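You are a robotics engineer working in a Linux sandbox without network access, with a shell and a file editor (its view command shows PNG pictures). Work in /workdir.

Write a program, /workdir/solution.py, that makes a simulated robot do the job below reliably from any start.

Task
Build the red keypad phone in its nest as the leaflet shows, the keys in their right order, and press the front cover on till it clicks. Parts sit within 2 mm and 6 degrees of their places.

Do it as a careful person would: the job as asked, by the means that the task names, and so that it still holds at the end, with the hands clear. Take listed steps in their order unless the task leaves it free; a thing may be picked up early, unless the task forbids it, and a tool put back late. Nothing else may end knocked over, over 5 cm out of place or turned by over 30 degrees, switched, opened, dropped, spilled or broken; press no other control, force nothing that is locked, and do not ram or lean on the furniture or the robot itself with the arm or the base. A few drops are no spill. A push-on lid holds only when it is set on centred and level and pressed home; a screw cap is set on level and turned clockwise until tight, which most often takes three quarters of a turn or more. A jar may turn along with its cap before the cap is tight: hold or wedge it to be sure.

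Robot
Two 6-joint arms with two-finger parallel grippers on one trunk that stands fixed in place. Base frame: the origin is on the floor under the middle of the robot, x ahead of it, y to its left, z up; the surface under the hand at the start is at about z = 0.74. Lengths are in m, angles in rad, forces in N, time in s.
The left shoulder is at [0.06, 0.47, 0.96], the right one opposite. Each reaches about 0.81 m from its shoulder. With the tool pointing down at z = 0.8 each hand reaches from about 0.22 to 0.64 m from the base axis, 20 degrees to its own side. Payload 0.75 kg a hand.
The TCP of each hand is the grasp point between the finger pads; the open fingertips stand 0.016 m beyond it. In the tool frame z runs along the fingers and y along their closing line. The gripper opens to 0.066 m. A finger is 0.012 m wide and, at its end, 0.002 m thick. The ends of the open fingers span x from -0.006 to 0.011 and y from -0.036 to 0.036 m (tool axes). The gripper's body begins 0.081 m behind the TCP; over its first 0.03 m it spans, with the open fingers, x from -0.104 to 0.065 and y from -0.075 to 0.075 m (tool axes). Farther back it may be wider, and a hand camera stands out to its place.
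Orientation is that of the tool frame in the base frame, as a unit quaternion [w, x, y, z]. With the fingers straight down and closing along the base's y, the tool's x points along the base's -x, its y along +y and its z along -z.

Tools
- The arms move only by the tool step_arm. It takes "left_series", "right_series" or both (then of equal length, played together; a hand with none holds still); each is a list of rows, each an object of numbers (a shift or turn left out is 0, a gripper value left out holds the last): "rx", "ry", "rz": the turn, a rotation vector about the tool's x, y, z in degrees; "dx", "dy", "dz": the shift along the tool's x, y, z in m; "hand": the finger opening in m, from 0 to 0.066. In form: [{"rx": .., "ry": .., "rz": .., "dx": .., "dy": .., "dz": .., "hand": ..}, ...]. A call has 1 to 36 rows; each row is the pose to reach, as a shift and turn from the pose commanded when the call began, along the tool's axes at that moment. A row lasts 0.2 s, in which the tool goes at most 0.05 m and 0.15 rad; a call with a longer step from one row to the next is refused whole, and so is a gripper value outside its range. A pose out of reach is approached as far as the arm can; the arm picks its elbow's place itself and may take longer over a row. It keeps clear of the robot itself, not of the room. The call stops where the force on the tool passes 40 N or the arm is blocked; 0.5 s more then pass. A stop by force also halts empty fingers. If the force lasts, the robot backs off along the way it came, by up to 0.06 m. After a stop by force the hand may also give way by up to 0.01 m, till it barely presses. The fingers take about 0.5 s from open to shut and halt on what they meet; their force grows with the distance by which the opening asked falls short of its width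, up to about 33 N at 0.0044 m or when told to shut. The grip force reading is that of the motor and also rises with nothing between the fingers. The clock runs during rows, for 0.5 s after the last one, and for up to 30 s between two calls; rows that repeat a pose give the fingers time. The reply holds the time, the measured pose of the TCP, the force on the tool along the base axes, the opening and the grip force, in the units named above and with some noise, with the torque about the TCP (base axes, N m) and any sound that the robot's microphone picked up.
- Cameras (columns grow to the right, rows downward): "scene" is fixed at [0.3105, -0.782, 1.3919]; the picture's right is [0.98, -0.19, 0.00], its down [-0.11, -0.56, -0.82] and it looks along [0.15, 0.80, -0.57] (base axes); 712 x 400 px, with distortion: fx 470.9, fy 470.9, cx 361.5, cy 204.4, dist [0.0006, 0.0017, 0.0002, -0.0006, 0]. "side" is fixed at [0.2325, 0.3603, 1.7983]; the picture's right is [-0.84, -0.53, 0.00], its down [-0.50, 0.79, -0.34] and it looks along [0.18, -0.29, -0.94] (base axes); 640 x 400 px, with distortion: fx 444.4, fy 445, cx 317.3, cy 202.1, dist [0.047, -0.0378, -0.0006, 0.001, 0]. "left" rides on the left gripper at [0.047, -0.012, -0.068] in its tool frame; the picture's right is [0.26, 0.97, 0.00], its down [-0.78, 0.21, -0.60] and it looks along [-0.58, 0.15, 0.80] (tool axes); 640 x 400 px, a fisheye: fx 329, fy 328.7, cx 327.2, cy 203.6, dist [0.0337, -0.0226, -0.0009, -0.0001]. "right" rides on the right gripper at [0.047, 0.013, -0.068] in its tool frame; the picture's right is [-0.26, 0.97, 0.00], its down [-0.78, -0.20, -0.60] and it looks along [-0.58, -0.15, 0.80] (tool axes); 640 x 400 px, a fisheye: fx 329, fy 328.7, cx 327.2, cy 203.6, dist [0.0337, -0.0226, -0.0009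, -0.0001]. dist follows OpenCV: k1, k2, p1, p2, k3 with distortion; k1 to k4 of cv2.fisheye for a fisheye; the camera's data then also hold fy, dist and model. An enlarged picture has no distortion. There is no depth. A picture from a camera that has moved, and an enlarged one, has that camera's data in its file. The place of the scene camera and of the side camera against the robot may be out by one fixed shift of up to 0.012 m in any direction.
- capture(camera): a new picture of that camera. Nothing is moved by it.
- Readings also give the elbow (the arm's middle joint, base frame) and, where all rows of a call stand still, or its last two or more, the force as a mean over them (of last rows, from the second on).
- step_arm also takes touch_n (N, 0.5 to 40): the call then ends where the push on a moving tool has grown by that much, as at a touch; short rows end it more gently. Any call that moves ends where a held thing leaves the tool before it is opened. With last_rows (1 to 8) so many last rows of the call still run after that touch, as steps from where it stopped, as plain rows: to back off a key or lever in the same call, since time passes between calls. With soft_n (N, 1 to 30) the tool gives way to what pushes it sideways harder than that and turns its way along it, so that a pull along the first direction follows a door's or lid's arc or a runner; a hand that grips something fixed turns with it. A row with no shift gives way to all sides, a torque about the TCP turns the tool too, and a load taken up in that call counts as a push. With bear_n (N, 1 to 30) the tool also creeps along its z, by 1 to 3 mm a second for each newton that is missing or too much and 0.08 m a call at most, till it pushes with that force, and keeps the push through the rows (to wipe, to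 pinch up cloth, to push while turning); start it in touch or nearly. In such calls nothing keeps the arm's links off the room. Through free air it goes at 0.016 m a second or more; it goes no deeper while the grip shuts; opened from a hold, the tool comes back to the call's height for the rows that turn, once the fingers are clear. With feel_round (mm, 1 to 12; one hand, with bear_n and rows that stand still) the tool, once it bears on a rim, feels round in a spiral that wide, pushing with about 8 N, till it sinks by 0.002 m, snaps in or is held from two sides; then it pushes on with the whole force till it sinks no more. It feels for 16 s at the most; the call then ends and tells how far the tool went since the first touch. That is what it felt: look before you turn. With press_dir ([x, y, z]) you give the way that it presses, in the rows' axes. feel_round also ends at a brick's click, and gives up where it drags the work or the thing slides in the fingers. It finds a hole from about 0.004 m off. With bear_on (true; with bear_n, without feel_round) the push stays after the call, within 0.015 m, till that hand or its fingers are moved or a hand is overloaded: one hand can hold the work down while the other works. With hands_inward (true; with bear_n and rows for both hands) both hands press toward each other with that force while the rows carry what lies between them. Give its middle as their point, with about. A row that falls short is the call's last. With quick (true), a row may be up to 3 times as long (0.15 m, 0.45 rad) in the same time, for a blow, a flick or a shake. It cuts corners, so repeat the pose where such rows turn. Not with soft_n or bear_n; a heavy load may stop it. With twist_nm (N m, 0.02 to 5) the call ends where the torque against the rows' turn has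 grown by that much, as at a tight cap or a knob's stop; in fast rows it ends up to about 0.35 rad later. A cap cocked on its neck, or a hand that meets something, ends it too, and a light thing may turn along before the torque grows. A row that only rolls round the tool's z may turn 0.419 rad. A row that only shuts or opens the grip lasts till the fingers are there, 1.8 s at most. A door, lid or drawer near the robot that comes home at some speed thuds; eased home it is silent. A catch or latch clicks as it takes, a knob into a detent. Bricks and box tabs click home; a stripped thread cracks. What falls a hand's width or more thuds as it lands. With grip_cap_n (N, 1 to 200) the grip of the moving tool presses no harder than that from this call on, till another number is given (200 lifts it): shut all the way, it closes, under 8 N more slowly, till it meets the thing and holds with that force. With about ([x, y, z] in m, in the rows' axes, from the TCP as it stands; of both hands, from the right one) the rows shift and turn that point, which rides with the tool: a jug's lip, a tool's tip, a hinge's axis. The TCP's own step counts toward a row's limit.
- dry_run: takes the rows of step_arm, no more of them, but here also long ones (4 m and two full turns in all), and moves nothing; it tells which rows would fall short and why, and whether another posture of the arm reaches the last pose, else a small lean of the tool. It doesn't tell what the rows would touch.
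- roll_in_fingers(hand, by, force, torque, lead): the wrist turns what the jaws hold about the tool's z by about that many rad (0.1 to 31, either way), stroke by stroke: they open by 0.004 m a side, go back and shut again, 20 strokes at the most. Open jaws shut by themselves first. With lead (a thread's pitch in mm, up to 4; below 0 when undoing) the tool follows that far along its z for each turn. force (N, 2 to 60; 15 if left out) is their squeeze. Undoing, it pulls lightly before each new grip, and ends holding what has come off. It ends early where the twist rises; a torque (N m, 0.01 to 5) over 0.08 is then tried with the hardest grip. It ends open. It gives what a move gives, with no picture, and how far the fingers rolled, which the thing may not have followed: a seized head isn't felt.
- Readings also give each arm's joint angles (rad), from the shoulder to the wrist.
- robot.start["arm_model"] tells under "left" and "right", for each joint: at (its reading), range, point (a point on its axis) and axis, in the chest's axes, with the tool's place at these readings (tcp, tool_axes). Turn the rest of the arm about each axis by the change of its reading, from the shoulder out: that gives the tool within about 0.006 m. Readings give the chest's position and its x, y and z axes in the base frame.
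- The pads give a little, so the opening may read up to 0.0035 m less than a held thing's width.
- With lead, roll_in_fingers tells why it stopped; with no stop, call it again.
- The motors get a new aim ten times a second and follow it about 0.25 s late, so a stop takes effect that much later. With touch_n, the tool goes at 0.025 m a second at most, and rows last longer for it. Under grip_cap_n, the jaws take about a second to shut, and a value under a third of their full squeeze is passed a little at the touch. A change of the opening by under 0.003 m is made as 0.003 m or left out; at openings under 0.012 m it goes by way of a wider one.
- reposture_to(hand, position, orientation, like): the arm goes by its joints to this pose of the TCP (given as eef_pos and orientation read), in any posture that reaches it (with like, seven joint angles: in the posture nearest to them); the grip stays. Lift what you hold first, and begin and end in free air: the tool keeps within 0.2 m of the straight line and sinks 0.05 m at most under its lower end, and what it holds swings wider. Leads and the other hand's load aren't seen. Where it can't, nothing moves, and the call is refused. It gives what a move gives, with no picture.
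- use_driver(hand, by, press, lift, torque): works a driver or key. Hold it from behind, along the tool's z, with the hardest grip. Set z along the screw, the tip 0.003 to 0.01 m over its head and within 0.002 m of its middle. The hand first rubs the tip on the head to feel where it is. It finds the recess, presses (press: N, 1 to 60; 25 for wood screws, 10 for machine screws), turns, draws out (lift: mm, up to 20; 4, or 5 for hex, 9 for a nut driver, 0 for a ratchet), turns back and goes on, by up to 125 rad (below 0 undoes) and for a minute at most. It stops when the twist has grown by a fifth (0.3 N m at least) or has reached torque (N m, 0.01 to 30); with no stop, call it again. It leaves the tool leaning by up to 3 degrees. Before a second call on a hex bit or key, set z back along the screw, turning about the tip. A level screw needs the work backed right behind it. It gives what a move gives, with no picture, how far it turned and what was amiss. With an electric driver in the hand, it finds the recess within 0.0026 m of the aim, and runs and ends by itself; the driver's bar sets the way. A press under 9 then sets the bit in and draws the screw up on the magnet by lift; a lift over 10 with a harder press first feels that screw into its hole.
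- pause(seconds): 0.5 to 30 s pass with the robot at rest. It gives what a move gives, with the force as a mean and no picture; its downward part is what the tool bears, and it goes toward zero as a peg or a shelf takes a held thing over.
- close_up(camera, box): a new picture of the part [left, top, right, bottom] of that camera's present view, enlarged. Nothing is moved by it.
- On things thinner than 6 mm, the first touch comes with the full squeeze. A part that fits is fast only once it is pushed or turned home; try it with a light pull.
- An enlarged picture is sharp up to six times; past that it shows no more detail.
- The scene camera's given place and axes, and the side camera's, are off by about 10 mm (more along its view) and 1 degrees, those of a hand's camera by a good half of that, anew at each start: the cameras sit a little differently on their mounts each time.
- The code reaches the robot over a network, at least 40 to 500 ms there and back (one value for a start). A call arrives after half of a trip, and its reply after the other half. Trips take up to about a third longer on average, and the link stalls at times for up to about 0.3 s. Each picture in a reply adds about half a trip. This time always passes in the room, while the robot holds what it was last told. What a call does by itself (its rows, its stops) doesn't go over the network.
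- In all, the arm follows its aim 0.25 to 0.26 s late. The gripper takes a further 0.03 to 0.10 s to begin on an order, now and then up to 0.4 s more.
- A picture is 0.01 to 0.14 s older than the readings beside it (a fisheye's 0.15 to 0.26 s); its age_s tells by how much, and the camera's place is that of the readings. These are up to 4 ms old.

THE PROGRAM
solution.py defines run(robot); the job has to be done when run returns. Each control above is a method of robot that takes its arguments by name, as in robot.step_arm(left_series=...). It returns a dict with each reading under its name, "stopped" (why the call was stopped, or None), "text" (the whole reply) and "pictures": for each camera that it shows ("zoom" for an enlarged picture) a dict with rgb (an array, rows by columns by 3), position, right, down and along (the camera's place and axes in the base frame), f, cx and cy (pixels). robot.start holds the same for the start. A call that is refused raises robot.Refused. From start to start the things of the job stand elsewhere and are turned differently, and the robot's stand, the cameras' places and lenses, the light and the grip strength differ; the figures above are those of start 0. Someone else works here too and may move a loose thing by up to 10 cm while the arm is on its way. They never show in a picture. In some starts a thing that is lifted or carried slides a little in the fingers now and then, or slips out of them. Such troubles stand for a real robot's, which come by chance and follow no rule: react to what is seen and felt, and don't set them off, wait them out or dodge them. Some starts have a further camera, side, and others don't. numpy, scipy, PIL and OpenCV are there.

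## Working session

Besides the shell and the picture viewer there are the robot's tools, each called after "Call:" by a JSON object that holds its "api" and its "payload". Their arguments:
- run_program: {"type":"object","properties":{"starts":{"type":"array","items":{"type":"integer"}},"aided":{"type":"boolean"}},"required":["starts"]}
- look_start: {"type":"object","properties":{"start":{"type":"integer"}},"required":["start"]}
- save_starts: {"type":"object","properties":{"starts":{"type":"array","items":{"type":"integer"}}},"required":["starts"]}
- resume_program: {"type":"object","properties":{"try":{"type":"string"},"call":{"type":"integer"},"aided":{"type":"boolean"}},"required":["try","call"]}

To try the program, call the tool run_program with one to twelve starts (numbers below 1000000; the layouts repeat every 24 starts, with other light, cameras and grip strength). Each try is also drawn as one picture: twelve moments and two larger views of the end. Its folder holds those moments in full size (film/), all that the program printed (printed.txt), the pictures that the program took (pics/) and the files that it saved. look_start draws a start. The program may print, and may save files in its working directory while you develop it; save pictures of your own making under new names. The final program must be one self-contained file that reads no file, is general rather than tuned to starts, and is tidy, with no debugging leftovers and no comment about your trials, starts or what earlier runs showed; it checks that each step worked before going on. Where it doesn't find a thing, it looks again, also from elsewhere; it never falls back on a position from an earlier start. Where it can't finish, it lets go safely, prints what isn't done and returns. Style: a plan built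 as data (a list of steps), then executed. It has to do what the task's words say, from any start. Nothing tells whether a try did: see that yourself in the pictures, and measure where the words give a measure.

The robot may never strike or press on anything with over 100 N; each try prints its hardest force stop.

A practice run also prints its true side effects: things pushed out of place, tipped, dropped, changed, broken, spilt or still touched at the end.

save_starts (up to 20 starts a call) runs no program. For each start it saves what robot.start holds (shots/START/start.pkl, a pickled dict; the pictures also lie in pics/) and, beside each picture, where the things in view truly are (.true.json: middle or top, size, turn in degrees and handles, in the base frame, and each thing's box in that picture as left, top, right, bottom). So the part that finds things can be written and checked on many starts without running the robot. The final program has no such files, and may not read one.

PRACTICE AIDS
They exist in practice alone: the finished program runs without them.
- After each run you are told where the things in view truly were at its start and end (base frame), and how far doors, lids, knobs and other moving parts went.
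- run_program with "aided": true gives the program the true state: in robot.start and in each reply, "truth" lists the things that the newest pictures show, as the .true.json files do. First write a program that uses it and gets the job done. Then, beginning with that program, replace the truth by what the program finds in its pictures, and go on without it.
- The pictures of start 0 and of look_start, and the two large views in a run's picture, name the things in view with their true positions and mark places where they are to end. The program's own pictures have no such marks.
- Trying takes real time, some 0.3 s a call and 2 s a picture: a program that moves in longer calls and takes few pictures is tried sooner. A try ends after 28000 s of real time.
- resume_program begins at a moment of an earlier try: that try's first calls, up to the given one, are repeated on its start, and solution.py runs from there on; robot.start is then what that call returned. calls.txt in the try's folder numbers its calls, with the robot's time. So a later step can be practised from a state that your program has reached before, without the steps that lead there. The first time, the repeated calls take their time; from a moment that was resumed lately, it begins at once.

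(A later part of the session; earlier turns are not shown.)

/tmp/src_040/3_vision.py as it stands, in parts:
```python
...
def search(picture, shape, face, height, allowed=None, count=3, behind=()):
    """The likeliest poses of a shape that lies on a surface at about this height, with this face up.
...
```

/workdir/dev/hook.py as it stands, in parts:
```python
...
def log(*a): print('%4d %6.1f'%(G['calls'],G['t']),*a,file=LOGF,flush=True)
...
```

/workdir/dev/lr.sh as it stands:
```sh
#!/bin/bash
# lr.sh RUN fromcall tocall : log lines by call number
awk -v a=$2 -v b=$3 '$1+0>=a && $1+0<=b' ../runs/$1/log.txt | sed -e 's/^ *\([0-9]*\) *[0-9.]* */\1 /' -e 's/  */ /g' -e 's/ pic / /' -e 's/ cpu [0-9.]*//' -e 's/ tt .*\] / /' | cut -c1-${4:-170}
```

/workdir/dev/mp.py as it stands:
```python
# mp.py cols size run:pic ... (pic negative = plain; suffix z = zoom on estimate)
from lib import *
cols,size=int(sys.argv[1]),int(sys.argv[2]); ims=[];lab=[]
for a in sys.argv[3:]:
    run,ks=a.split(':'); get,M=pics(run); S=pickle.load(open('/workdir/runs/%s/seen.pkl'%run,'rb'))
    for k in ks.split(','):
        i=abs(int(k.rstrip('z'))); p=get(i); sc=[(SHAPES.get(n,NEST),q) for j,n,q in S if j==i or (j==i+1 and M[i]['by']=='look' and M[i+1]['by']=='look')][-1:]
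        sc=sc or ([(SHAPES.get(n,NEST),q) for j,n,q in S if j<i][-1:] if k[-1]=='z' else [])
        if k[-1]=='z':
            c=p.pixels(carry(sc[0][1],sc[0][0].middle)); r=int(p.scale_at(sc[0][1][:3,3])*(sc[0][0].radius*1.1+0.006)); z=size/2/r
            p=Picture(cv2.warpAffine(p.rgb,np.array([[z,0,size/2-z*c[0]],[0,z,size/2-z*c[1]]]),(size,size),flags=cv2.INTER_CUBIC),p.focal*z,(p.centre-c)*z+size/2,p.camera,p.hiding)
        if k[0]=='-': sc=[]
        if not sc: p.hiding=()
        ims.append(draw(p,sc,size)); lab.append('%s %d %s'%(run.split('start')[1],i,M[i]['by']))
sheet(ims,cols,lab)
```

View /workdir/dev/v.png

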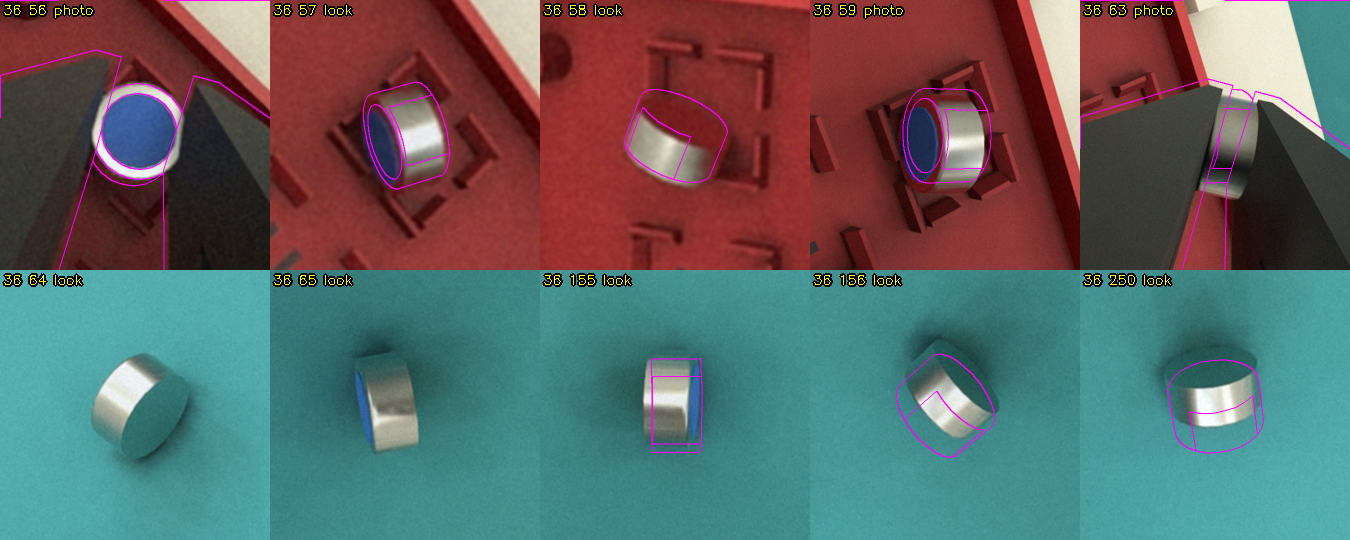

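```bash
cd /workdir/dev; awk '/===== 1 /{f=1} f' ../runs/040_start46/log.txt | sed -e 's/^ *\([0-9]*\) *[0-9.]* */\1 /' -e 's/  */ /g' -e 's/ cpu [0-9.]*//' -e 's/ None//' | cut -c1-150 | head -75
```

```text
184 ===== 1 motor (resume at call 184)
190 inspect motor True pic 51 [485.3 285.3 750.1|y-89.6 t7.1] 0.53
190 plan l>seat c6.6 w10 o20 lean40 tip[2. 0.5 5.2] tool tilt 40 [565.2 14.9 752.0|y-89.7 t0.1]
190 > pick
193 see pic 52 [485.0 285.1 750.0|y-89.6 t6.7] 0.87 d (0.17 -0.24 -0.09|-0.2 -0.4 -0.0) 
194 settle n 0 miss [-0.7 0.1 -2.6 -0.1 0.2 -0. ]
196 settle n 1 miss [-0.9 -0.4 -0.1 -0.1 0.4 -0.1]
197 grip 0.0 -> 8.6 F 21.3
200 see pic 53 [483.3 286.0 779.4|y-89.6 t6.7] 0.79 d (-0.04 -0.12 0.02|0.0 -0.0 0.0) 
200 as held l>seat c2.5 w9 o66 lean40 tip[1. 0.4 4.4] tool tilt 40 [565.2 14.9 752.0|y-89.7 t0.1] room 1.5
200 > put_in_seat
204 phone pic 54 (-0.24 -0.25 0.19|-0.4 -0.2 0.0) 0.74 0.77 part off (0.69 0.54 9.75|0.7 0.3 -0.1) h0.84 
207 settle n 2 miss [-0.5 0.3 -1.3 0.1 0.1 -0.1]
209 phone pic 55 (-0.35 -0.32 0.33|-0.4 -0.1 -0.1) 0.74 0.78 part off (0.22 0.29 4.32|0.1 -0.1 0.2) h0.80 
210 settle n 1 miss [-0.2 0.3 -0.2 0.2 0. -0.2]
211 grip 13.9 -> 13.6 F 0.0
219 inspect motor True pic 57 [565.7 14.3 757.3|y-174.3 t92.3] 0.29 off (0.66 0.57 5.32|92.1 -51.4 -84.7) ps 0.70 0.68
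219 plan l>top c17.2 w10 o20 lean65 tip[-0. 2.6 2.5] tool tilt 35 [350.6 21.1 743.4|y-30.0 t30.0]
219 > pick
222 TROUBLE in sight Lost the motor is not where it was pic 58
222 > recover
230 inspect motor True pic 60 [565.7 14.2 757.3|y-175.1 t92.4] 0.32 off (0.70 0.48 5.27|92.0 -52.1 -85.4) ps 0.69 0.69
230 plan l>top c17.2 w10 o20 lean65 tip[-0. 2.6 2.5] tool tilt 35 [350.6 21.1 743.4|y-30.0 t30.0]
230 > pick
233 see pic 61 [565.7 14.2 757.3|y-175.1 t92.4] 0.32 d (0.00 0.00 0.00|0.0 0.0 0.0) 
234 settle n 0 miss [ 1.2 -0.3 -1.7 0.1 0. -0. ]
235 settle n 0 miss [ 0.9 -0.6 -0.6 0. 0. 0.1]
236 grip 0.0 -> 0.0 F 25.9
236 TROUBLE in pick Trouble the fingers have missed the motor pic 61
236 > recover
237 grip 5.3 -> 6.0 F 0.2
245 inspect motor True pic 63 [566.0 10.0 757.3|y166.8 t92.7] 0.31 off (4.95 0.77 5.31|88.4 -68.5 -98.4) ps 0.68 0.71
245 plan l>top c18.7 w10 o20 lean-60 tip[0. 4.5 0.8] tool tilt 30 [350.6 21.1 743.4|y-30.0 t30.0]
245 > pick
249 TROUBLE in sight Lost the motor is not where it was pic 64
249 > recover
257 inspect motor True pic 66 [566.2 9.9 757.4|y166.7 t92.3] 0.32 off (5.00 1.03 5.38|87.7 -68.4 -98.4) ps 0.67 0.69
257 plan l>top c18.5 w10 o17 lean-65 tip[0. 2.6 2.5] tool tilt 35 [350.6 21.1 743.4|y-30.0 t30.0]
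257 > pick
260 see pic 67 [566.2 9.9 757.4|y166.7 t92.3] 0.32 d (0.00 0.00 0.00|0.0 0.0 0.0) 
262 settle n 1 miss [ 0.2 0.9 -1.6 -0.1 0.3 0.1]
270 settle n 7 miss [-0.7 0.2 -0.7 0.2 0.3 -0.3]
271 grip 0.0 -> 0.0 F 9.3
271 TROUBLE in pick Trouble the fingers have missed the motor pic 67
271 > recover
272 grip 5.3 -> 5.9 F 0.1
280 inspect motor True pic 69 [564.3 10.5 758.0|y-165.6 t91.1] 0.36 off (4.44 -0.84 6.04|95.1 -39.4 -81.9) ps 0.68 0.68
280 plan l~>top c19.9 w5 o22 lean5 tip[-0.1 1.2 1.8] tool tilt 36 [350.6 21.1 743.4|y-30.0 t30.0]
280 > pick
284 see pic 70 [564.5 9.7 757.7|y-164.8 t92.8] 0.46 d (0.25 -0.26 -0.78|1.5 0.7 -0.1) 
286 settle n 1 miss [ 0.5 -0.4 1.2 -0.1 -0. -0.2]
307 settle n 20 miss [-2.3 -1.9 -1.9 0.1 0.4 -0.3]
308 grip 0.0 -> 5.3 F 15.0
311 see pic 71 [561.7 17.2 783.8|y-164.9 t92.6] 0.00 d (0.00 0.00 0.00|0.0 0.0 0.0) 
311 as held l>top c14.9 w6 o66 lean6 tip[-4.2 0.5 2.1] tool tilt 37 [350.6 21.1 743.4|y-30.0 t30.0] room -0.3
311 > put_on_table
315 settle n 0 miss [-1. 0.2 0.6 0. 0.3 -0. ]
316 land short 0.1 miss [-1. 0.3 -0.1 -0.4 -0.2 -0.1] q [46.5 86.2]
318 grip 10.6 -> 10.8 F 0.0
326 inspect motor False pic 73 [351.7 20.8 743.9|y-29.8 t30.4] 0.00
335 look_round motor 0
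341 inspect motor False pic 78 [351.7 20.8 743.9|y-29.8 t30.4] 0.00
424 survey pic 105 missing []
435 look_round motor 0
443 inspect motor False pic 110 [642.7 -129.8 759.8|y-160.5 t96.1] 0.51
531 survey pic 138 missing []
542 look_round motor 0
550 inspect motor False pic 143 [432.5 -182.5 749.8|y-22.2 t100.3] 0.67
633 survey pic 169 missing []
644 look_round motor 0
650 inspect motor False pic 174 [350.0 20.7 747.7|y-22.1 t95.7] 0.67
658 inspect motor False pic 176 [648.4 -134.4 754.9|y-164.8 t92.1] 0.68
664 inspect motor False pic 178 [556.8 -137.0 758.8|y-164.2 t95.7] 0.69
664 TROUBLE in advance Trouble the motor is not to be found pic 178
672 inspect motor False pic 180 [351.7 20.8 743.9|y-29.8 t30.4] 0.00
```

```bash
cd /workdir/dev; cat > m1.py <<'E'
import glob,re,sys
for f in sorted(glob.glob('../runs/0[234]*/log.txt')):
    L=open(f).read().split('\n'); on=False; held=grip=ph=st=None
    for l in L:
        if '=====' in l: on=sys.argv[1] in l
        if not on: continue
        if 'grip 0.0' in l: grip=l.split('->')[1].strip()
        if 'as held' in l: held=re.sub(r'\s+',' ',l.split('as held')[1]); ph=None
        if 'phone pic' in l: ph=l.split('part off')[1].split('h')[0]
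        if 'settle' in l: st=l.split('settle')[1]
        if 'inspect' in l and held and ph and '>seat' in held:
            m=re.search(r'\|y\S+ t(\S+)\]',l); o=re.search(r'off \(([^|]*)',l)
            t=float(m.group(1))
            if t>8 or len(sys.argv)>2: print(f.split('/')[2],'t%.0f'%t,o and o.group(1),'|',grip,'|',re.search(r'lean.*?\]',held).group(0),re.search(r'room.*',held).group(0),'|',ph.split('|')[0],re.sub(r'\s+',' ',st))
            held=None
E
python m1.py motor all | tail -75 | cut -c1-170
```

```text
Traceback (most recent call last):
  File "/workdir/dev/m1.py", line 14, in <module>
    if t>8 or len(sys.argv)>2: print(f.split('/')[2],'t%.0f'%t,o and o.group(1),'|',grip,'|',re.search(r'lean.*?\]',held).group(0),re.search(r'room.*',held).group(0),'|',ph.split('|')[0],re.sub(r'\s+',' ',st))
                                                                                                                                   ^^^^^^^^^^^^^^^^^^^^^^^^^^^^^^^
AttributeError: 'NoneType' object has no attribute 'group'
```

```bash
cd /workdir/dev; sed -i "s/0\[234\]\*/0[34]*/; s/re.search(r'room.\*',held).group(0)/held.split('room')[-1][:5]/" m1.py; python m1.py motor all 2>&1 | tail -80 | sed -e 's/  */ /g' | cut -c1-150
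```

```text
033_start12 t2 0.47 -0.34 -0.34 | 8.7 F 20.4 | lean40 tip[1.9 1.3 4.9] 2.1 | (-0.23 0.04 4.10 n 13 miss [-0.5 -0.1 -0.7 0.1 0.1 -0. ]
033_start13 t12 -0.55 -1.58 0.81 | 8.7 F 17.5 | lean30 tip[1.5 1. 4.2] 2.2 | (0.27 -0.21 2.76 n 3 miss [ 0.2 0.4 0.5 -0.1 -0.1 -0.2]
033_start14 t2 -0.16 -0.40 -0.23 | 8.8 F 18.3 | lean35 tip[1.9 1.3 5.1] 2.7 | (-0.02 0.08 4.85 n 1 miss [ 0.2 -0.1 -0.6 -0. 0.1 0.1]
033_start15 t2 -0.26 0.01 -0.18 | 8.7 F 18.9 | lean35 tip[2.7 1.7 5.8] 3.3 | (0.17 -0.53 2.89 n 3 miss [ 0.4 0.2 0.6 -0.1 -0.1 0.1]
033_start16 t2 -0.39 -0.37 -0.15 | 8.6 F 20.5 | lean35 tip[0.9 0.7 4.3] 1.8 | (-0.03 -0.13 2.50 n 5 miss [ 0.2 -0.1 0.3 -0.2 0. -0. ]
033_start17 t2 0.43 -0.02 -0.34 | 8.7 F 20.5 | lean25 tip[0.8 0.6 4. ] 2.5 | (-0.09 0.35 3.63 n 7 miss [-0.2 0.4 -0.2 -0.1 0.1 0. ]
033_start18 t2 0.49 -0.63 -0.35 | 8.8 F 19.7 | lean35 tip[0.6 0.5 2.9] 0.5 | (0.60 0.01 4.06 n 8 miss [-0.4 -0.2 0.2 0.1 0.3 -0. ]
033_start19 t2 -0.09 0.37 -0.34 | 9.0 F 13.0 | lean40 tip[1.6 0.9 4.4] 1.6 | (-0.04 -0.17 3.52 n 1 miss [-0. 0.1 0.1 0. 0.1 -0.1]
033_start20 t1 0.02 0.37 -0.34 | 8.9 F 18.5 | lean40 tip[1.2 1. 4.5] 1.7 | (0.69 0.41 5.16 n 10 miss [ 0. -0.5 -0.2 -0.3 -0. -0.1]
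033_start21 t13 2.09 -2.06 0.57 | 8.8 F 17.7 | lean35 tip[0.9 0.6 5.4] 3.0 | (-0.83 -0.16 4.12 n 6 miss [ 0. -0.2 0.8 -0. 0. -0.2]
033_start21 t2 -0.01 -0.72 -0.32 | 9.7 F 14.3 | lean40 tip[0.4 1.8 5. ] 2.1 | (-0.34 0.41 3.50 n 6 miss [ 0.1 -0.1 0.4 -0.1 -0.1 0.2]
033_start22 t2 -0.20 -0.31 -0.30 | 8.8 F 12.6 | lean35 tip[0.9 0.7 4.8] 2.4 | (0.23 0.42 3.69 n 5 miss [ 0.1 -0.5 0.8 0. -0.1 0. ]
033_start23 t1 0.43 -0.33 -0.34 | 8.6 F 19.1 | lean40 tip[1.1 0.8 4.5] 1.7 | (-0.29 -0.81 2.92 n 7 miss [ 0.2 -0.2 0. -0. 0. -0. ]
034_start10 t3 0.12 0.07 -0.36 | 8.7 F 20.7 | lean35 tip[1.8 1.2 4.8] 2.4 | (-0.71 -0.27 2.16 n 2 miss [ 0.2 0.2 -0.3 -0.1 0.2 0.4]
034_start11 t2 -0.28 -0.34 -0.31 | 8.6 F 20.4 | lean25 tip[0.3 0.4 3.5] 2.0 | (-1.04 -0.48 3.76 n 5 miss [ 0.4 -0.2 -0. -0. -0. 0.1]
034_start13 t1 -0.55 0.02 -0.33 | 8.3 F 21.1 | lean-25 tip[0.8 0.5 2.3] 2.2 | (-0.40 -0.20 4.89 n 6 miss [ 0.2 -0.4 0.7 -0.1 -0. 0.2]
034_start16 t2 -0.08 -0.42 -0.37 | 8.6 F 19.7 | lean35 tip[0.5 0.5 3.4] 1.0 | (-0.08 0.10 2.69 n 1 miss [-0. 0. 0.4 -0. -0. -0.1]
034_start17 t2 0.02 0.48 -0.26 | 8.3 F 17.0 | lean-25 tip[-0.1 -0.3 2.7] 1.3 | (-0.63 0.03 3.09 n 7 miss [-0.4 0.3 -0.5 -0. -0. 0.2]
034_start19 t3 -0.07 0.49 -0.35 | 8.8 F 12.5 | lean35 tip[1.2 0.7 4.4] 2.0 | (-0.03 -0.07 4.24 n 13 miss [-0.4 -0.5 -0.2 -0.2 0.1 -0.3]
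034_start2 t1 0.24 -0.21 -0.26 | 8.8 F 17.4 | lean35 tip[0.4 2.6 5.1] 2.7 | (0.22 0.25 5.03 n 13 miss [-0.1 0.3 -0.5 0.2 -0.1 0.1]
034_start3 t2 -0.17 -0.21 -0.36 | 8.6 F 17.4 | lean40 tip[1.9 1.4 6. ] 3.1 | (0.20 -0.11 3.09 n 1 miss [-0.2 0.3 0.6 -0.1 -0. -0. ]
034_start5 t1 0.17 -0.59 -0.32 | 8.7 F 17.3 | lean-20 tip[ 0.2 -0.1 3.1] 3.1 | (0.29 -0.20 2.88 n 5 miss [ 0.1 -0.2 0.8 -0.2 -0.1 0. ]
034_start7 t3 0.23 0.38 -0.28 | 8.7 F 18.0 | lean35 tip[0.6 0.6 4.5] 2.1 | (-0.13 -0.34 4.20 n 15 miss [-0.6 0.4 -1. 0. 0. -0.2]
034_start8 t7 2.03 2.10 1.54 | 8.6 F 20.2 | lean40 tip[1. 0.8 4.5] 1.6 | (-0.47 -0.28 4.49 n 6 miss [ 0. 0. -0.5 -0. 0. -0. ]
037_start24 t2 -0.62 0.02 -0.31 | 8.6 F 18.3 | lean30 tip[0.1 0.3 3.4] 1.4 | (0.30 0.82 4.26 n 4 miss [ 0.3 -0.4 0.3 -0.1 0. 0. ]
037_start25 t2 0.04 -0.23 -0.25 | 8.6 F 20.6 | lean35 tip[0.9 0.6 4.3] 1.9 | (0.21 0.51 4.46 n 6 miss [-0.1 0.4 0.4 0.1 0. -0.1]
037_start26 t2 -0.68 0.09 -0.38 | 8.7 F 18.9 | lean35 tip[1.2 0.9 4.9] 2.5 | (0.50 0.74 5.60 n 6 miss [-0.3 0.4 -0.5 -0.1 0.2 0.1]
037_start27 t2 -0.48 -0.44 -0.16 | 8.7 F 20.3 | lean40 tip[1.1 1. 5.1] 2.2 | (-0.15 -0.13 3.73 n 1 miss [ 0. 0.2 -0.4 -0.3 0.1 0.1]
037_start28 t2 -0.39 0.09 -0.24 | 8.8 F 20.0 | lean25 tip[1.2 0.8 2.9] 1.4 | (-0.24 0.07 3.06 n 16 miss [ 0.5 -0.2 -0.1 0.1 -0.1 0. ]
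037_start29 t3 -0.38 -0.52 -0.34 | 8.7 F 20.8 | lean20 tip[0.5 0.5 3.1] 2.1 | (0.02 -0.23 4.42 n 1 miss [ 0.1 0. -0.1 0.2 -0.1 -0.2]
037_start30 t2 0.20 0.29 -0.29 | 8.8 F 18.7 | lean36 tip[1.2 0.9 5.4] 3.0 | (-0.57 0.53 3.92 n 1 miss [-0.4 -0.5 -0.2 -0. 0.2 -0. ]
037_start31 t1 0.17 -0.14 -0.24 | 8.5 F 20.1 | lean35 tip[1.6 1.1 4.8] 2.4 | (0.46 0.29 4.10 n 9 miss [-0.4 -0.1 -0.4 0.1 0. 0.1]
037_start32 t3 0.30 -0.38 -0.35 | 8.7 F 16.9 | lean40 tip[0.4 2.4 5. ] 2.2 | (-0.59 -0.60 3.63 n 9 miss [-0.3 -0.2 0.8 -0.1 0.2 0.2]
037_start33 t8 1.62 1.40 1.19 | 8.6 F 20.3 | lean35 tip[2.2 1.5 5.8] 3.4 | (-0.32 0.50 2.60 n 4 miss [ 0.1 0.1 0.2 -0.1 -0.1 0.2]
037_start34 t2 -0.22 0.42 -0.27 | 8.9 F 19.4 | lean40 tip[1.6 1.1 4.6] 1.7 | (-0.36 0.16 3.11 n 6 miss [-0.1 0.5 0.3 0.1 -0.1 -0.1]
037_start35 t2 -0.21 0.28 -0.28 | 8.7 F 18.2 | lean25 tip[1. 0.8 3.2] 1.7 | (-0.13 0.15 4.01 n 1 miss [-0.3 0.1 -0.3 -0.1 0.1 -0. ]
040_start185 t2 -0.32 -0.53 -0.28 | 8.7 F 19.3 | lean26 tip[-0.1 0.3 3.1] 1.5 | (-0.56 -0.21 3.41 n 1 miss [ 0.2 -0.5 0.5 -0. -0.1 -0.1]
040_start36 t92 -0.09 0.44 5.40 | 8.7 F 19.7 | lean40 tip[1.5 1. 4.9] 2.1 | (-0.89 1.15 4.60 n 8 miss [ 0. -0. -0.1 0.1 -0.1 -0. ]
040_start37 t2 -0.75 -0.07 -0.30 | 8.7 F 16.9 | lean31 tip[0.7 0.7 4.7] 2.6 | (0.14 0.21 3.62 n 3 miss [ 0.4 0.3 0.2 -0. -0.2 0.1]
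040_start38 t2 -0.44 0.31 -0.31 | 8.6 F 20.8 | lean35 tip[1.5 1.1 4.9] 2.5 | (-0.44 -0.56 2.05 n 5 miss [-0.1 -0.5 0.3 -0.1 0. -0.1]
040_start39 t2 -0.17 0.06 -0.22 | 8.7 F 20.5 | lean35 tip[0.3 0.5 3.9] 1.5 | (-0.35 0.64 4.77 n 27 miss [-0.1 0.6 -0.9 0.2 -0. 0.1]
040_start40 t2 0.22 0.50 -0.23 | 8.7 F 20.8 | lean35 tip[-0.4 0.1 3.1] 0.6 | (0.94 -0.68 3.28 n 8 miss [-0.3 -0.2 -0.7 0.1 0.2 0.1]
040_start42 t15 -0.14 -2.28 0.87 | 8.7 F 17.9 | lean24 tip[1.7 1.2 2.5] 2.4 | (0.33 0.66 5.06 n 1 miss [-0.3 0.2 -0.5 0.1 -0. -0.2]
040_start43 t1 -0.05 -0.57 -0.37 | 8.9 F 16.3 | lean35 tip[2.1 1.3 4.9] 2.4 | (-0.03 0.17 4.05 n 1 miss [-0.1 -0. -0.2 -0.1 0.4 -0.1]
040_start44 t2 -0.55 0.22 -0.27 | 9.2 F 20.7 | lean40 tip[0.8 0.8 4.3] 1.5 | (0.96 -0.61 2.70 n 3 miss [ 0.3 0.1 0.5 -0.1 -0. 0.1]
040_start45 t2 -0.44 -0.42 -0.33 | 8.8 F 20.0 | lean35 tip[2.2 1.4 5.4] 3.0 | (0.27 0.33 2.83 n 6 miss [-0.4 0.4 -0.8 -0.2 0.2 -0. ]
040_start46 t92 0.66 0.57 5.32 | 8.6 F 21.3 | lean40 tip[1. 0.4 4.4] 1.5 | (0.22 0.29 4.32 n 1 miss [-0.2 0.3 -0.2 0.2 0. -0.2]
040_start47 t2 0.40 -0.38 -0.22 | 8.6 F 18.4 | lean40 tip[1.8 1.2 4.7] 1.9 | (-0.43 -0.29 4.02 n 3 miss [-0.4 -0.5 -0.3 -0.1 0.1 -0.1]
```

```bash
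cd /workdir/dev; grep END ../runs/040*/log.txt | awk '{print $1,$NF}' | tr '\n' ' '; echo; awk '/===== 4 /{f=1} f' ../runs/040_start40/log.txt | sed -e 's/^ *\([0-9]*\) *[0-9.]* */\1 /' -e 's/  */ /g' -e 's/ cpu [0-9.]*//' -e 's/ None//' | cut -c1-150 | head -40
```

```text
../runs/040_start185/log.txt:1214 186 ../runs/040_start36/log.txt:3055 2282 ../runs/040_start37/log.txt:1139 176 ../runs/040_start38/log.txt:1041 157 ../runs/040_start39/log.txt: 152 ../runs/040_start40/log.txt:1188 263 ../runs/040_start42/log.txt: 155 ../runs/040_start43/log.txt: 165 ../runs/040_start44/log.txt: 167 ../runs/040_start45/log.txt: 147 ../runs/040_start46/log.txt:3379 2551 ../runs/040_start47/log.txt: 160 
333 ===== 4 board (resume at call 333)
339 inspect board True pic 78 [671.4 331.9 747.1|y-57.3 t15.4] 0.65
339 plan lL>seat c9.3 w38 o45 lean45 tip[-16.6 27. 4.7] tool tilt 45 [530.5 32.5 757.4|y-89.1 t0.0]
339 > pick
342 TROUBLE in sight Lost the board is not where it was pic 79
342 > recover
350 inspect board False pic 81 [671.4 331.9 747.1|y-57.3 t15.4] 0.65
359 look_round board 1
365 inspect board True pic 86 [755.2 308.3 740.9|y-52.3 t0.4] 0.86
365 plan none>drag c99 w0 o0 lean0 tip[0 0 0]
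448 survey pic 113 missing []
448 TROUBLE in move Trouble no hand can take the board and put it down pic 113
456 inspect board True pic 115 [755.9 308.1 741.1|y-52.4 t0.1] 0.79
456 plan none>drag c99 w0 o0 lean0 tip[0 0 0]
542 survey pic 143 missing []
542 TROUBLE in move Trouble no hand can take the board and put it down pic 143
550 inspect board True pic 145 [755.4 308.0 741.1|y-52.4 t0.3] 0.80
550 plan none>drag c99 w0 o0 lean0 tip[0 0 0]
630 survey pic 171 missing []
630 TROUBLE in move Trouble no hand can take the board and put it down pic 171
639 inspect board True pic 173 [754.9 308.8 740.3|y-52.3 t0.2] 0.83
639 plan none>drag c99 w0 o0 lean0 tip[0 0 0]
728 survey pic 202 missing []
728 TROUBLE in move Trouble no hand can take the board and put it down pic 202
736 inspect board True pic 204 [755.7 307.9 741.0|y-52.4 t0.3] 0.79
736 plan none>drag c99 w0 o0 lean0 tip[0 0 0]
813 survey pic 229 missing []
813 TROUBLE in move Trouble no hand can take the board and put it down pic 229
821 inspect board True pic 231 [755.8 307.9 741.0|y-52.3 t0.4] 0.77
821 plan none>drag c99 w0 o0 lean0 tip[0 0 0]
907 survey pic 259 missing []
907 TROUBLE in move Trouble no hand can take the board and put it down pic 259
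916 inspect board True pic 261 [754.9 308.8 740.0|y-52.2 t0.1] 0.84
916 plan none>drag c99 w0 o0 lean0 tip[0 0 0]
1008 survey pic 291 missing []
1008 TROUBLE in move Trouble no hand can take the board and put it down pic 291
1016 inspect board True pic 293 [755.6 307.9 741.1|y-52.4 t0.3] 0.73
1016 plan none>drag c99 w0 o0 lean0 tip[0 0 0]
1099 survey pic 320 missing []
1099 TROUBLE in move Trouble no hand can take the board and put it down pic 320
```

```bash
cd /workdir/dev; awk '/===== 6 /{f=1} f' ../runs/040_start45/log.txt | grep -E '=====|display|TROUBLE|STRUCK|!!|push|cover' | sed -e 's/^ *\([0-9]*\) *[0-9.]* */\1 /' -e 's/  */ /g' -e 's/ cpu [0-9.]*//' -e 's/ None//' | cut -c1-150 | head -70
```

```text
405 ===== 6 display (resume at call 405)
413 inspect display True pic 93 [628.8 -79.6 751.8|y-117.4 t0.2] 0.81
455 inspect display True pic 99 [559.6 27.8 758.2|y-90.1 t0.6] 0.88 off (0.31 0.26 -0.42|-0.1 -0.5 0.0) ps 0.64 0.74
455 SEATED display
455 ===== 7 key frame (resume at call 455)
525 ===== 8 call row (resume at call 525)
582 ===== 9 row 123 (resume at call 582)
660 ===== 10 row 456 (resume at call 660)
706 ===== 11 row 789 (resume at call 706)
754 ===== 12 row *0# (resume at call 754)
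823 ===== 13 front cover (resume at call 823)
831 inspect front cover True pic 158 [730.7 -258.3 740.7|y16.5 t0.5] 0.58
860 inspect front cover True pic 162 [341.3 19.7 740.9|y121.1 t0.3] 0.56
906 inspect front cover True pic 170 [533.0 28.7 756.1|y-90.0 t0.3] 0.59 off (-0.50 0.69 -0.89|0.1 0.4 0.1) ps 0.75 0.00
906 SEATED front cover
906 ===== 14 front cover (resume at call 906)
914 push 8 F [9.5, -5.8, 12.6] sunk [ 0.1 -0.4 0.7 -0.2 0.1 0. ] clicks 0
915 push 12 F [3.3, -4.2, 15.7] sunk [ 0.5 -0.9 0.8 -0.4 0.1 0.2] clicks 0
916 push 16 F [10.7, -10.7, 18.3] sunk [ 0.6 -0.8 0.9 -0.4 0.1 0.1] clicks 0
917 push 20 F [13.6, -12.0, 20.6] sunk [ 0.7 -0.8 1. -0.5 0.2 0.4] clicks 0
918 push 24 F [17.8, -15.4, 24.5] sunk [ 0.7 -0.9 1.1 -0.5 0.3 0.5] clicks 0
919 !! step_arm stopped in row 3 (left hand): the force on the tool passed its limit at 40 N (the readings are from after the stop); the commanded pos
919 TROUBLE in push Stopped the left arm stopped: stopped in row 3 (left hand): the force on the tool passed its limit at 40 N (the readings are from 
920 push 0.0 F [-5.0, 3.1, 0.9] sunk [ 0.8 0.3 -1.3 0.2 0. -0.1] clicks 0
933 push 8 F [9.5, -6.7, 11.2] sunk [-0. -0.4 0.4 -0.1 0.1 0.1] clicks 0
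934 push 12 F [3.0, -4.3, 14.9] sunk [ 0.5 -0.7 0.5 -0.2 0.1 0.1] clicks 0
935 push 16 F [11.3, -10.2, 16.6] sunk [ 0.5 -0.8 0.6 -0.4 0.1 0.1] clicks 0
936 push 20 F [12.3, -11.7, 20.3] sunk [ 0.7 -0.9 0.8 -0.5 0.3 0.4] clicks 0
937 push 24 F [13.7, -14.3, 23.2] sunk [ 1. -0.9 0.9 -0.4 0.2 0.5] clicks 0
938 push 28 F [17.8, -17.3, 26.7] sunk [ 1.2 -0.8 1. -0.6 0.4 0.6] clicks 0
939 !! step_arm stopped in row 2 (left hand): the force on the tool passed its limit at 40 N (the readings are from after the stop); the commanded pos
939 TROUBLE in push Stopped the left arm stopped: stopped in row 2 (left hand): the force on the tool passed its limit at 40 N (the readings are from 
940 push 0.0 F [-4.4, 4.3, 1.4] sunk [ 1.5 0.5 -1.3 0.1 -0. 0.3] clicks 0
952 push 8 F [8.3, -5.7, 12.3] sunk [-0.2 -0.1 0.5 -0.2 0.2 0. ] clicks 0
953 push 12 F [2.9, -3.7, 14.9] sunk [ 0.8 -0.8 0.7 -0.4 0.1 0. ] clicks 0
954 push 16 F [8.9, -8.3, 17.2] sunk [ 0.9 -0.8 0.8 -0.5 0.3 0.1] clicks 0
955 push 20 F [14.9, -13.7, 20.9] sunk [ 1.1 -0.8 1. -0.6 0.4 0.5] clicks 0
956 push 24 F [15.7, -14.8, 24.0] sunk [ 1.3 -0.9 1.1 -0.6 0.4 0.5] clicks 0
957 push 28 F [16.2, -15.8, 27.2] sunk [ 1.6 -1. 1. -0.5 0.5 0.6] clicks 0
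958 !! step_arm stopped in row 3 (left hand): the force on the tool passed its limit at 40 N (the readings are from after the stop); the commanded pos
958 TROUBLE in push Stopped the left arm stopped: stopped in row 3 (left hand): the force on the tool passed its limit at 40 N (the readings are from 
959 push 0.0 F [-8.7, 7.6, 2.6] sunk [ 1.6 0.8 -2.7 0.4 0.1 0.3] clicks 0
969 push 8 F [7.1, -6.7, 11.1] sunk [ 0.5 -0.4 0.8 -0.1 -0.1 0.2] clicks 0
970 push 12 F [5.2, -5.1, 14.2] sunk [ 0.7 -0.7 0.9 -0.2 0.2 0.2] clicks 0
971 push 16 F [11.6, -10.4, 17.9] sunk [ 0.9 -0.7 1.1 -0.2 0.1 0.2] clicks 0
972 push 20 F [11.3, -11.5, 20.2] sunk [ 1. -1. 1.1 -0.3 0.3 0.3] clicks 0
973 push 24 F [7.5, -9.5, 21.8] sunk [ 1.1 -1.1 1.1 -0.7 0.5 0.5] clicks 0
974 push 28 F [19.1, -17.9, 26.1] sunk [ 1.2 -1.1 1.2 -0.6 0.6 0.5] clicks 0
975 !! step_arm stopped in row 3 (left hand): the force on the tool passed its limit at 41 N (the readings are from after the stop); the commanded pos
975 TROUBLE in push Stopped the left arm stopped: stopped in row 3 (left hand): the force on the tool passed its limit at 41 N (the readings are from 
976 push 0.0 F [-12.1, 9.1, 1.8] sunk [-0.3 0.8 -5.2 0.1 0.3 0.4] clicks 0
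986 push 8 F [13.5, -9.8, 10.9] sunk [ 0.5 -0.2 0.8 -0. 0.2 -0. ] clicks 0
987 push 12 F [4.9, -6.2, 14.9] sunk [ 0.6 -0.3 0.9 -0.2 0.3 0. ] clicks 0
988 push 16 F [8.8, -8.8, 16.3] sunk [ 0.8 -0.5 1.1 -0.4 0.4 0.4] clicks 0
989 push 20 F [6.7, -7.3, 19.7] sunk [ 0.9 -0.7 1.2 -0.4 0.3 0.2] clicks 0
990 push 24 F [15.9, -15.1, 22.4] sunk [ 1.2 -0.8 1.1 -0.6 0.5 0.4] clicks 0
991 push 28 F [20.5, -18.4, 25.5] sunk [ 1.3 -0.9 1.2 -0.6 0.6 0.7] clicks 0
992 !! step_arm stopped in row 3 (left hand): the force on the tool passed its limit at 40 N (the readings are from after the stop); the commanded pos
992 TROUBLE in push Stopped the left arm stopped: stopped in row 3 (left hand): the force on the tool passed its limit at 40 N (the readings are from 
993 push 0.0 F [-3.1, 2.7, 1.3] sunk [ 0.6 1.6 -3. 0.3 0.4 0.3] clicks 1
```

```bash
cd /workdir/dev; export OMP_NUM_THREADS=1 OPENBLAS_NUM_THREADS=1; ./lr.sh 040_start45 800 912 140 | sed 's/ None//' | head -50; python mp.py 4 340 040_start45:-155,-156,-165,-166,-167,-168,-169,-170
```

```text
812 settle n 24 miss [-0.1 0.7 -0.5 0.1 -0.1 0.2]
813 grip 45.8 -> 46.2 F 0.1
823 inspect row *0# True 156 [486.1 28.0 758.7|y-90.0 t3.0] 0.86 off (0.32 -0.21 0.03|3.0 -0.5 0.1) ps 0.54 0.32
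823 SEATED row *0#
823 ===== 13 front cover (resume at call 823)
831 inspect front cover True 158 [730.7 -258.3 740.7|y16.5 t0.5] 0.58
831 plan r~>top c15.3 w10 o24 lean33 tip[ -9. -57. 4.8] tool tilt 34 [340.0 20.0 740.6|y120.0 t0.0]
831 > pick
835 see 159 [730.4 -258.4 741.2|y16.5 t0.6] 0.50 d (-0.31 -0.01 0.57|0.0 -0.1 0.0) 
837 settle n 1 miss [ 0.2 -0.6 -0.3 -0.3 -0. 0.1]
838 land short 0.6 miss [ 0. -0.9 -0.6 -0.3 -0.4 0.1] q [64.7 47.2]
839 grip 0.0 -> 10.5 F 12.4
842 see 160 [734.9 -256.2 769.3|y8.1 t1.2] 0.78 d (5.77 -0.90 0.80|1.5 -0.4 -8.2) 
842 as held r>top c8.7 w11 o66 lean33 tip[ -6.8 -57.6 5. ] tool tilt 34 [340.0 20.0 740.6|y120.0 t0.0] room 0.1
842 > put_on_table
846 settle n 0 miss [-0.4 0.8 0.5 -0.2 0.3 -0.4]
847 land short 0.2 miss [-0.8 0.9 -0.2 0.2 0. -0.4] q [56.6 64. ]
849 grip 15.8 -> 15.6 F 0.1
860 inspect front cover True 162 [341.3 19.7 740.9|y121.1 t0.3] 0.56
860 plan l>seat c2.5 w56 o66 lean30 tip[ -0. -13.5 4.5] tool tilt 30 [532.3 28.2 756.9|y-90.1 t0.1]
860 > pick
863 see 163 [341.3 20.3 740.8|y121.1 t0.3] 0.73 d (0.54 -0.29 -0.03|-0.1 -0.0 -0.0) 
865 settle n 1 miss [-0.6 -0.2 0.3 -0.2 0.1 -0. ]
868 settle n 2 miss [-0.3 0.1 -0.4 0.1 0.1 -0.1]
869 grip 0.0 -> 55.1 F 13.2
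872 see 164 [341.2 21.2 768.0|y121.2 t0.1] 0.79 d (-0.04 0.24 0.08|0.3 0.1 0.0) 
872 as held l>seat c1.0 w56 o66 lean30 tip[ 0. -13.5 4.8] tool tilt 30 [532.3 28.2 756.9|y-90.1 t0.1] room 5.7
872 > put_in_seat
877 phone 165 (-0.09 -0.75 0.42|0.5 0.0 -0.1) 0.69 0.00 part off (0.33 1.16 10.01|-0.5 -0.2 0.3) h0.71 
879 settle n 1 miss [-0.2 -0.1 -0.9 -0.2 -0.1 0.1]
881 phone 166 (-0.82 -0.92 0.24|0.1 -1.1 -0.1) 0.64 0.00 part off (1.30 0.39 3.90|0.7 1.4 -0.2) h0.78 MOVED(0.09 0.28 -0.09|0.4 0.2 -0.2) 
887 settle n 6 miss [ 0.1 0.5 -0.5 0.4 -0.1 -0. ]
889 phone 167 (-0.18 -0.17 0.31|0.1 -0.3 -0.1) 0.74 0.00 part off (-0.40 -0.41 3.50|0.0 -1.1 0.0) h0.80 
894 settle n 5 miss [-0.3 -0.1 -1. 0. 0.1 -0. ]
896 phone 168 (-0.18 -0.50 0.23|0.1 -0.3 -0.1) 0.73 0.00 part off (-0.09 0.54 3.81|0.1 -0.0 0.0) h0.75 
897 settle n 1 miss [-0.3 -0.1 -0.5 0.1 0.1 0.1]
898 grip 60.4 -> 60.2 F 0.0
906 inspect front cover True 170 [533.0 28.7 756.1|y-90.0 t0.3] 0.59 off (-0.50 0.69 -0.89|0.1 0.4 0.1) ps 0.75 0.00
906 SEATED front cover
906 ===== 14 front cover (resume at call 906)
910 grip 0.0 -> 0.0 F 24.9
912 settle n 1 miss [-0.2 -0.6 0.4 -0.3 -0. -0.2]
```

View /workdir/dev/v.png

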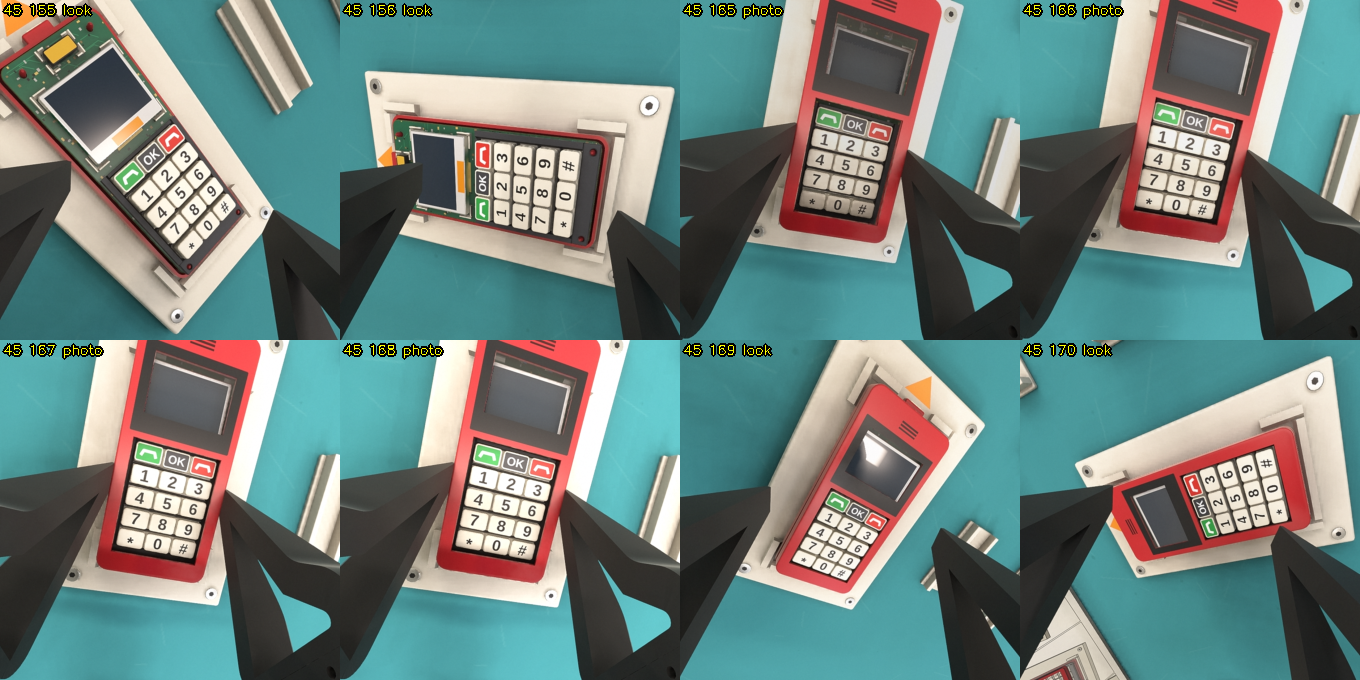

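```bash
cd /workdir/dev; export OMP_NUM_THREADS=1 OPENBLAS_NUM_THREADS=1; ./lr.sh 040_start45 906 1000 140 | grep -v -E 'push|TROUBLE' | sed 's/ None//' | head -40; ls ../runs/040_start45/pics | tail -3; python mp.py 5 280 040_start45:-171,-172,-173,-174,-175; grep -h -c push ../runs/0{33,37,40}_*/log.txt | tr '\n' ' '
```

```text
906 inspect front cover True 170 [533.0 28.7 756.1|y-90.0 t0.3] 0.59 off (-0.50 0.69 -0.89|0.1 0.4 0.1) ps 0.75 0.00
906 SEATED front cover
906 ===== 14 front cover (resume at call 906)
910 grip 0.0 -> 0.0 F 24.9
912 settle n 1 miss [-0.2 -0.6 0.4 -0.3 -0. -0.2]
913 land short 0.6 miss [-0.1 -0.7 -0.6 -0.6 -0.4 -0.2] q [55.5 59.1]
919 !! step_arm stopped in row 3 (left hand): the force on the tool passed its limit at 40 N (the readings are from after the stop); the com
927 grip 0.0 -> 0.0 F 26.1
931 settle n 3 miss [-0.5 -0.1 -0.2 -0.1 -0. 0.1]
932 land short 0.4 miss [-0.2 0. -0.4 -0.5 -0.3 0. ] q [55.6 59.2]
939 !! step_arm stopped in row 2 (left hand): the force on the tool passed its limit at 40 N (the readings are from after the stop); the com
947 grip 0.0 -> 0.0 F 25.9
949 settle n 1 miss [ 0.2 -0. -1. -0.1 0.1 0.1]
951 land short 0.6 miss [ 0.9 -0.5 -0.6 -0.5 -0.4 0.3] q [55.2 59.9]
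958 !! step_arm stopped in row 3 (left hand): the force on the tool passed its limit at 40 N (the readings are from after the stop); the com
966 grip 0.0 -> 0.0 F 25.7
967 settle n 0 miss [-0.5 0.5 -1.2 0.2 -0. -0.1]
968 land short 0.7 miss [-0.7 0.3 -0.7 -0.3 -0.3 -0.1] q [55.7 58.7]
975 !! step_arm stopped in row 3 (left hand): the force on the tool passed its limit at 41 N (the readings are from after the stop); the com
983 grip 0.0 -> 0.0 F 25.6
984 settle n 0 miss [ 0.2 0.8 -0.4 -0. -0. 0.2]
985 land short 0.5 miss [ 0. 0.6 -0.5 -0.4 -0.4 0.2] q [55.8 58.6]
992 !! step_arm stopped in row 3 (left hand): the force on the tool passed its limit at 40 N (the readings are from after the stop); the com
999 END
970_zoom.png
987_zoom.json
987_zoom.png
5 4 4 4 4 0 6 0 0 3 2 2 4 5 4 3 5 5 3 4 5 0 2 5 3 0 2 4 2 0 5 5 3 39 0 4 
```

View /workdir/dev/v.png

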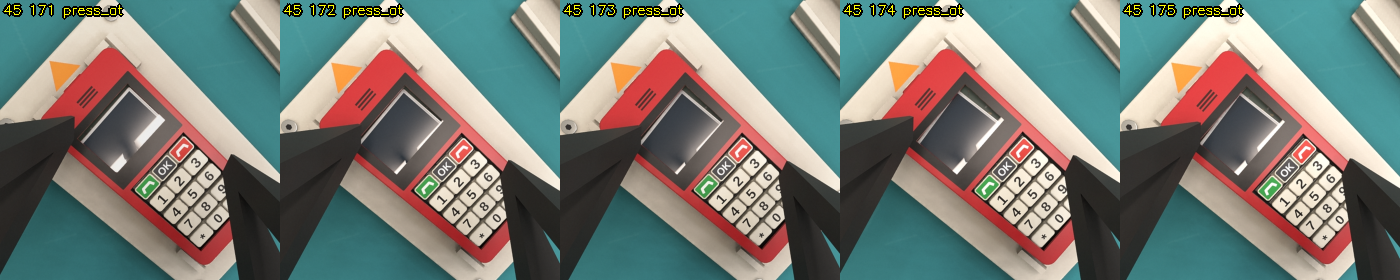

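```bash
cd /workdir/dev; awk '$1>=912 && $1<=928' ../runs/040_start45/calls.log | cut -c1-220; grep -E '^ *(919|992|993) ' ../runs/040_start45/log.txt | cut -c1-700; sed -n '918,926p' ../runs/040_start45/calls.txt | cut -c1-200; grep -h -B1 "snap" ../runs/0{33,37,40}_*/log.txt | grep push | awk '{print $4,$5,$6,$7,$8}' | sort -n | tr '\n' ';'
```

```text
 912 1479.3 l settle   n1 aim [-38.25, 52.7, 59.2, -19.63, 38.34, -147.22] r-a [-0.02, 2.14, -0.33, 0.72, 0.45, -0.74] tip [545.4, 24.9, 775.5] F [8.7, -5.7, -1.8]
 913 1480.7 l follow   n4 aim [-38.27, 55.35, 58.54, -18.92, 38.7, -147.96] r-a [-0.01, 0.06, 0.45, -0.02, -0.12, 0.05] tip [544.0, 26.1, 768.5] F [-1.9, 1.3, 5.7]
 914 1482.4 l push     n5 aim [-38.28, 55.93, 59.92, -18.26, 39.24, -147.9] r-a [-0.04, -0.51, -0.84, -0.35, -0.74, -0.13] tip [543.9, 26.5, 767.8] F [9.5, -5.8, 12.6]
 915 1483.6 l push     n3 aim [-38.28, 56.64, 60.29, -18.0, 39.5, -147.9] r-a [-0.06, -1.27, -1.16, -0.45, -0.85, -0.06] tip [543.4, 27.0, 767.7] F [3.3, -4.2, 15.7]
 916 1484.9 l push     n3 aim [-38.28, 57.2, 60.66, -17.74, 39.75, -147.9] r-a [-0.08, -1.84, -1.49, -0.69, -1.17, -0.18] tip [543.3, 26.9, 767.6] F [10.7, -10.7, 18.3]
 917 1486.1 l push     n3 aim [-38.28, 57.76, 61.04, -17.48, 40.01, -147.9] r-a [-0.1, -2.39, -1.89, -0.84, -1.38, -0.02] tip [543.2, 26.9, 767.5] F [13.6, -12.0, 20.6]
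 918 1487.5 l push     n3 aim [-38.28, 58.33, 61.41, -17.22, 40.26, -147.9] r-a [-0.08, -2.95, -2.25, -1.19, -1.64, 0.22] tip [543.2, 27.0, 767.4] F [17.8, -15.4, 24.5]
 919 1488.8 l push     n3 aim [-38.28, 58.89, 61.78, -16.96, 40.52, -147.9] r-a [-0.18, -3.71, -2.55, -0.99, -1.93, -0.18] tip [543.3, 26.8, 768.9] F [5.1, -3.7, 0.0]
 920 1489.9 l push     n2 aim [-38.28, 53.67, 58.67, -18.94, 38.49, -147.9] r-a [-0.04, 1.42, 0.78, -0.19, -0.17, 0.03] tip [543.1, 25.8, 769.8] F [-5.0, 3.1, 0.9]
 921 1491.1 l follow   n3 aim [-38.32, 51.37, 59.11, -19.12, 38.23, -147.88] r-a [0.02, 3.7, 0.16, 0.07, 0.28, -0.08] tip [543.6, 25.7, 770.8] F [7.4, -4.5, -5.1]
 922 1493.2 l follow   n7 aim [-38.3, 49.11, 58.13, -17.87, 41.79, -149.49] r-a [0.0, 3.72, 0.65, 0.27, -0.09, -0.17] tip [543.2, 27.3, 793.6] F [-1.0, 0.6, -5.3]
 923 1494.7 l go       n1 aim [-38.35, 50.08, 59.68, -18.78, 39.97, -148.23] r-a [0.06, 2.79, 0.07, 0.03, 0.42, -0.29] tip [541.6, 26.5, 789.4] F [9.2, -6.3, -2.5]
 927 1498.5 l grip     n2 aim [-38.35, 50.08, 59.68, -18.78, 39.97, -148.23] r-a [0.04, 2.68, 0.07, 0.1, 0.28, -0.44] tip [542.3, 26.0, 791.0] F [9.4, -8.4, -3.7]
 928 1499.8 l follow   n3 aim [-38.58, 54.18, 58.43, -18.11, 37.64, -149.69] r-a [0.19, 0.61, 0.2, 0.0, 0.69, 0.23] tip [548.1, 23.8, 778.0] F [-2.6, 2.9, 2.5]
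 919 1488.8    !! step_arm stopped in row 3 (left hand): the force on the tool passed its limit at 40 N (the readings are from after the stop); the commanded pose is now the measured one {'stopped in row 3 (left hand)': 'the force on the tool passed its limit at 40 N (the readings are from after the stop); the commanded pose is now the measured one'}
 919 1488.8   TROUBLE in push Stopped the left arm stopped: stopped in row 3 (left hand): the force on the tool passed its limit at 40 N (the readings are from after the stop); the commanded pose is now the measured one pic 171
 992 1579.4    !! step_arm stopped in row 3 (left hand): the force on the tool passed its limit at 40 N (the readings are from after the stop); the commanded pose is now the measured one {'heard': 'snap', 'stopped in row 3 (left hand)': 'the force on the tool passed its limit at 40 N (the readings are from after the stop); the commanded pose is now the measured one'}
 992 1579.4   TROUBLE in push Stopped the left arm stopped: stopped in row 3 (left hand): the force on the tool passed its limit at 40 N (the readings are from after the stop); the commanded pose is now the measured one pic 175
 993 1580.6   push 0.0 F [-3.1, 2.7, 1.3] sunk [ 0.6  1.6 -3.   0.3  0.4  0.3] clicks 1
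918 1487.5 s step_arm
919 1488.8 s step_arm
920 1489.9 s step_arm
921 1491.1 s step_arm
922 1493.2 s step_arm
923 1494.7 s step_arm
924 1495.5 s reposture_to
925 1496.7 s pause
926 1496.8 s close_up
8 F [10.1, -7.9, 10.9];8 F [10.2, -6.9, 12.5];8 F [11.3, -8.9, 12.0];8 F [7.7, -6.6, 12.2];8 F [9.6, -6.7, 12.1];12 F [10.0, -7.5, 14.6];12 F [12.4, -11.2, 16.1];12 F [13.6, -10.4, 15.1];12 F [16.9, -14.2, 14.2];12 F [2.3, -3.8, 15.1];12 F [3.4, -3.4, 13.8];12 F [6.2, -4.2, 15.6];12 F [7.5, -6.5, 14.1];12 F [9.6, -8.0, 15.0];16 F [12.3, -11.9, 18.7];16 F [13.1, -11.9, 16.8];16 F [15.1, -12.6, 16.8];16 F [15.9, -13.9, 17.7];16 F [2.1, -3.0, 17.0];16 F [3.0, -4.8, 16.6];16 F [5.5, -5.3, 20.6];16 F [5.7, -3.3, 15.9];20 F [4.4, -4.2, 20.1];28 F [20.5, -18.4, 25.5];
```

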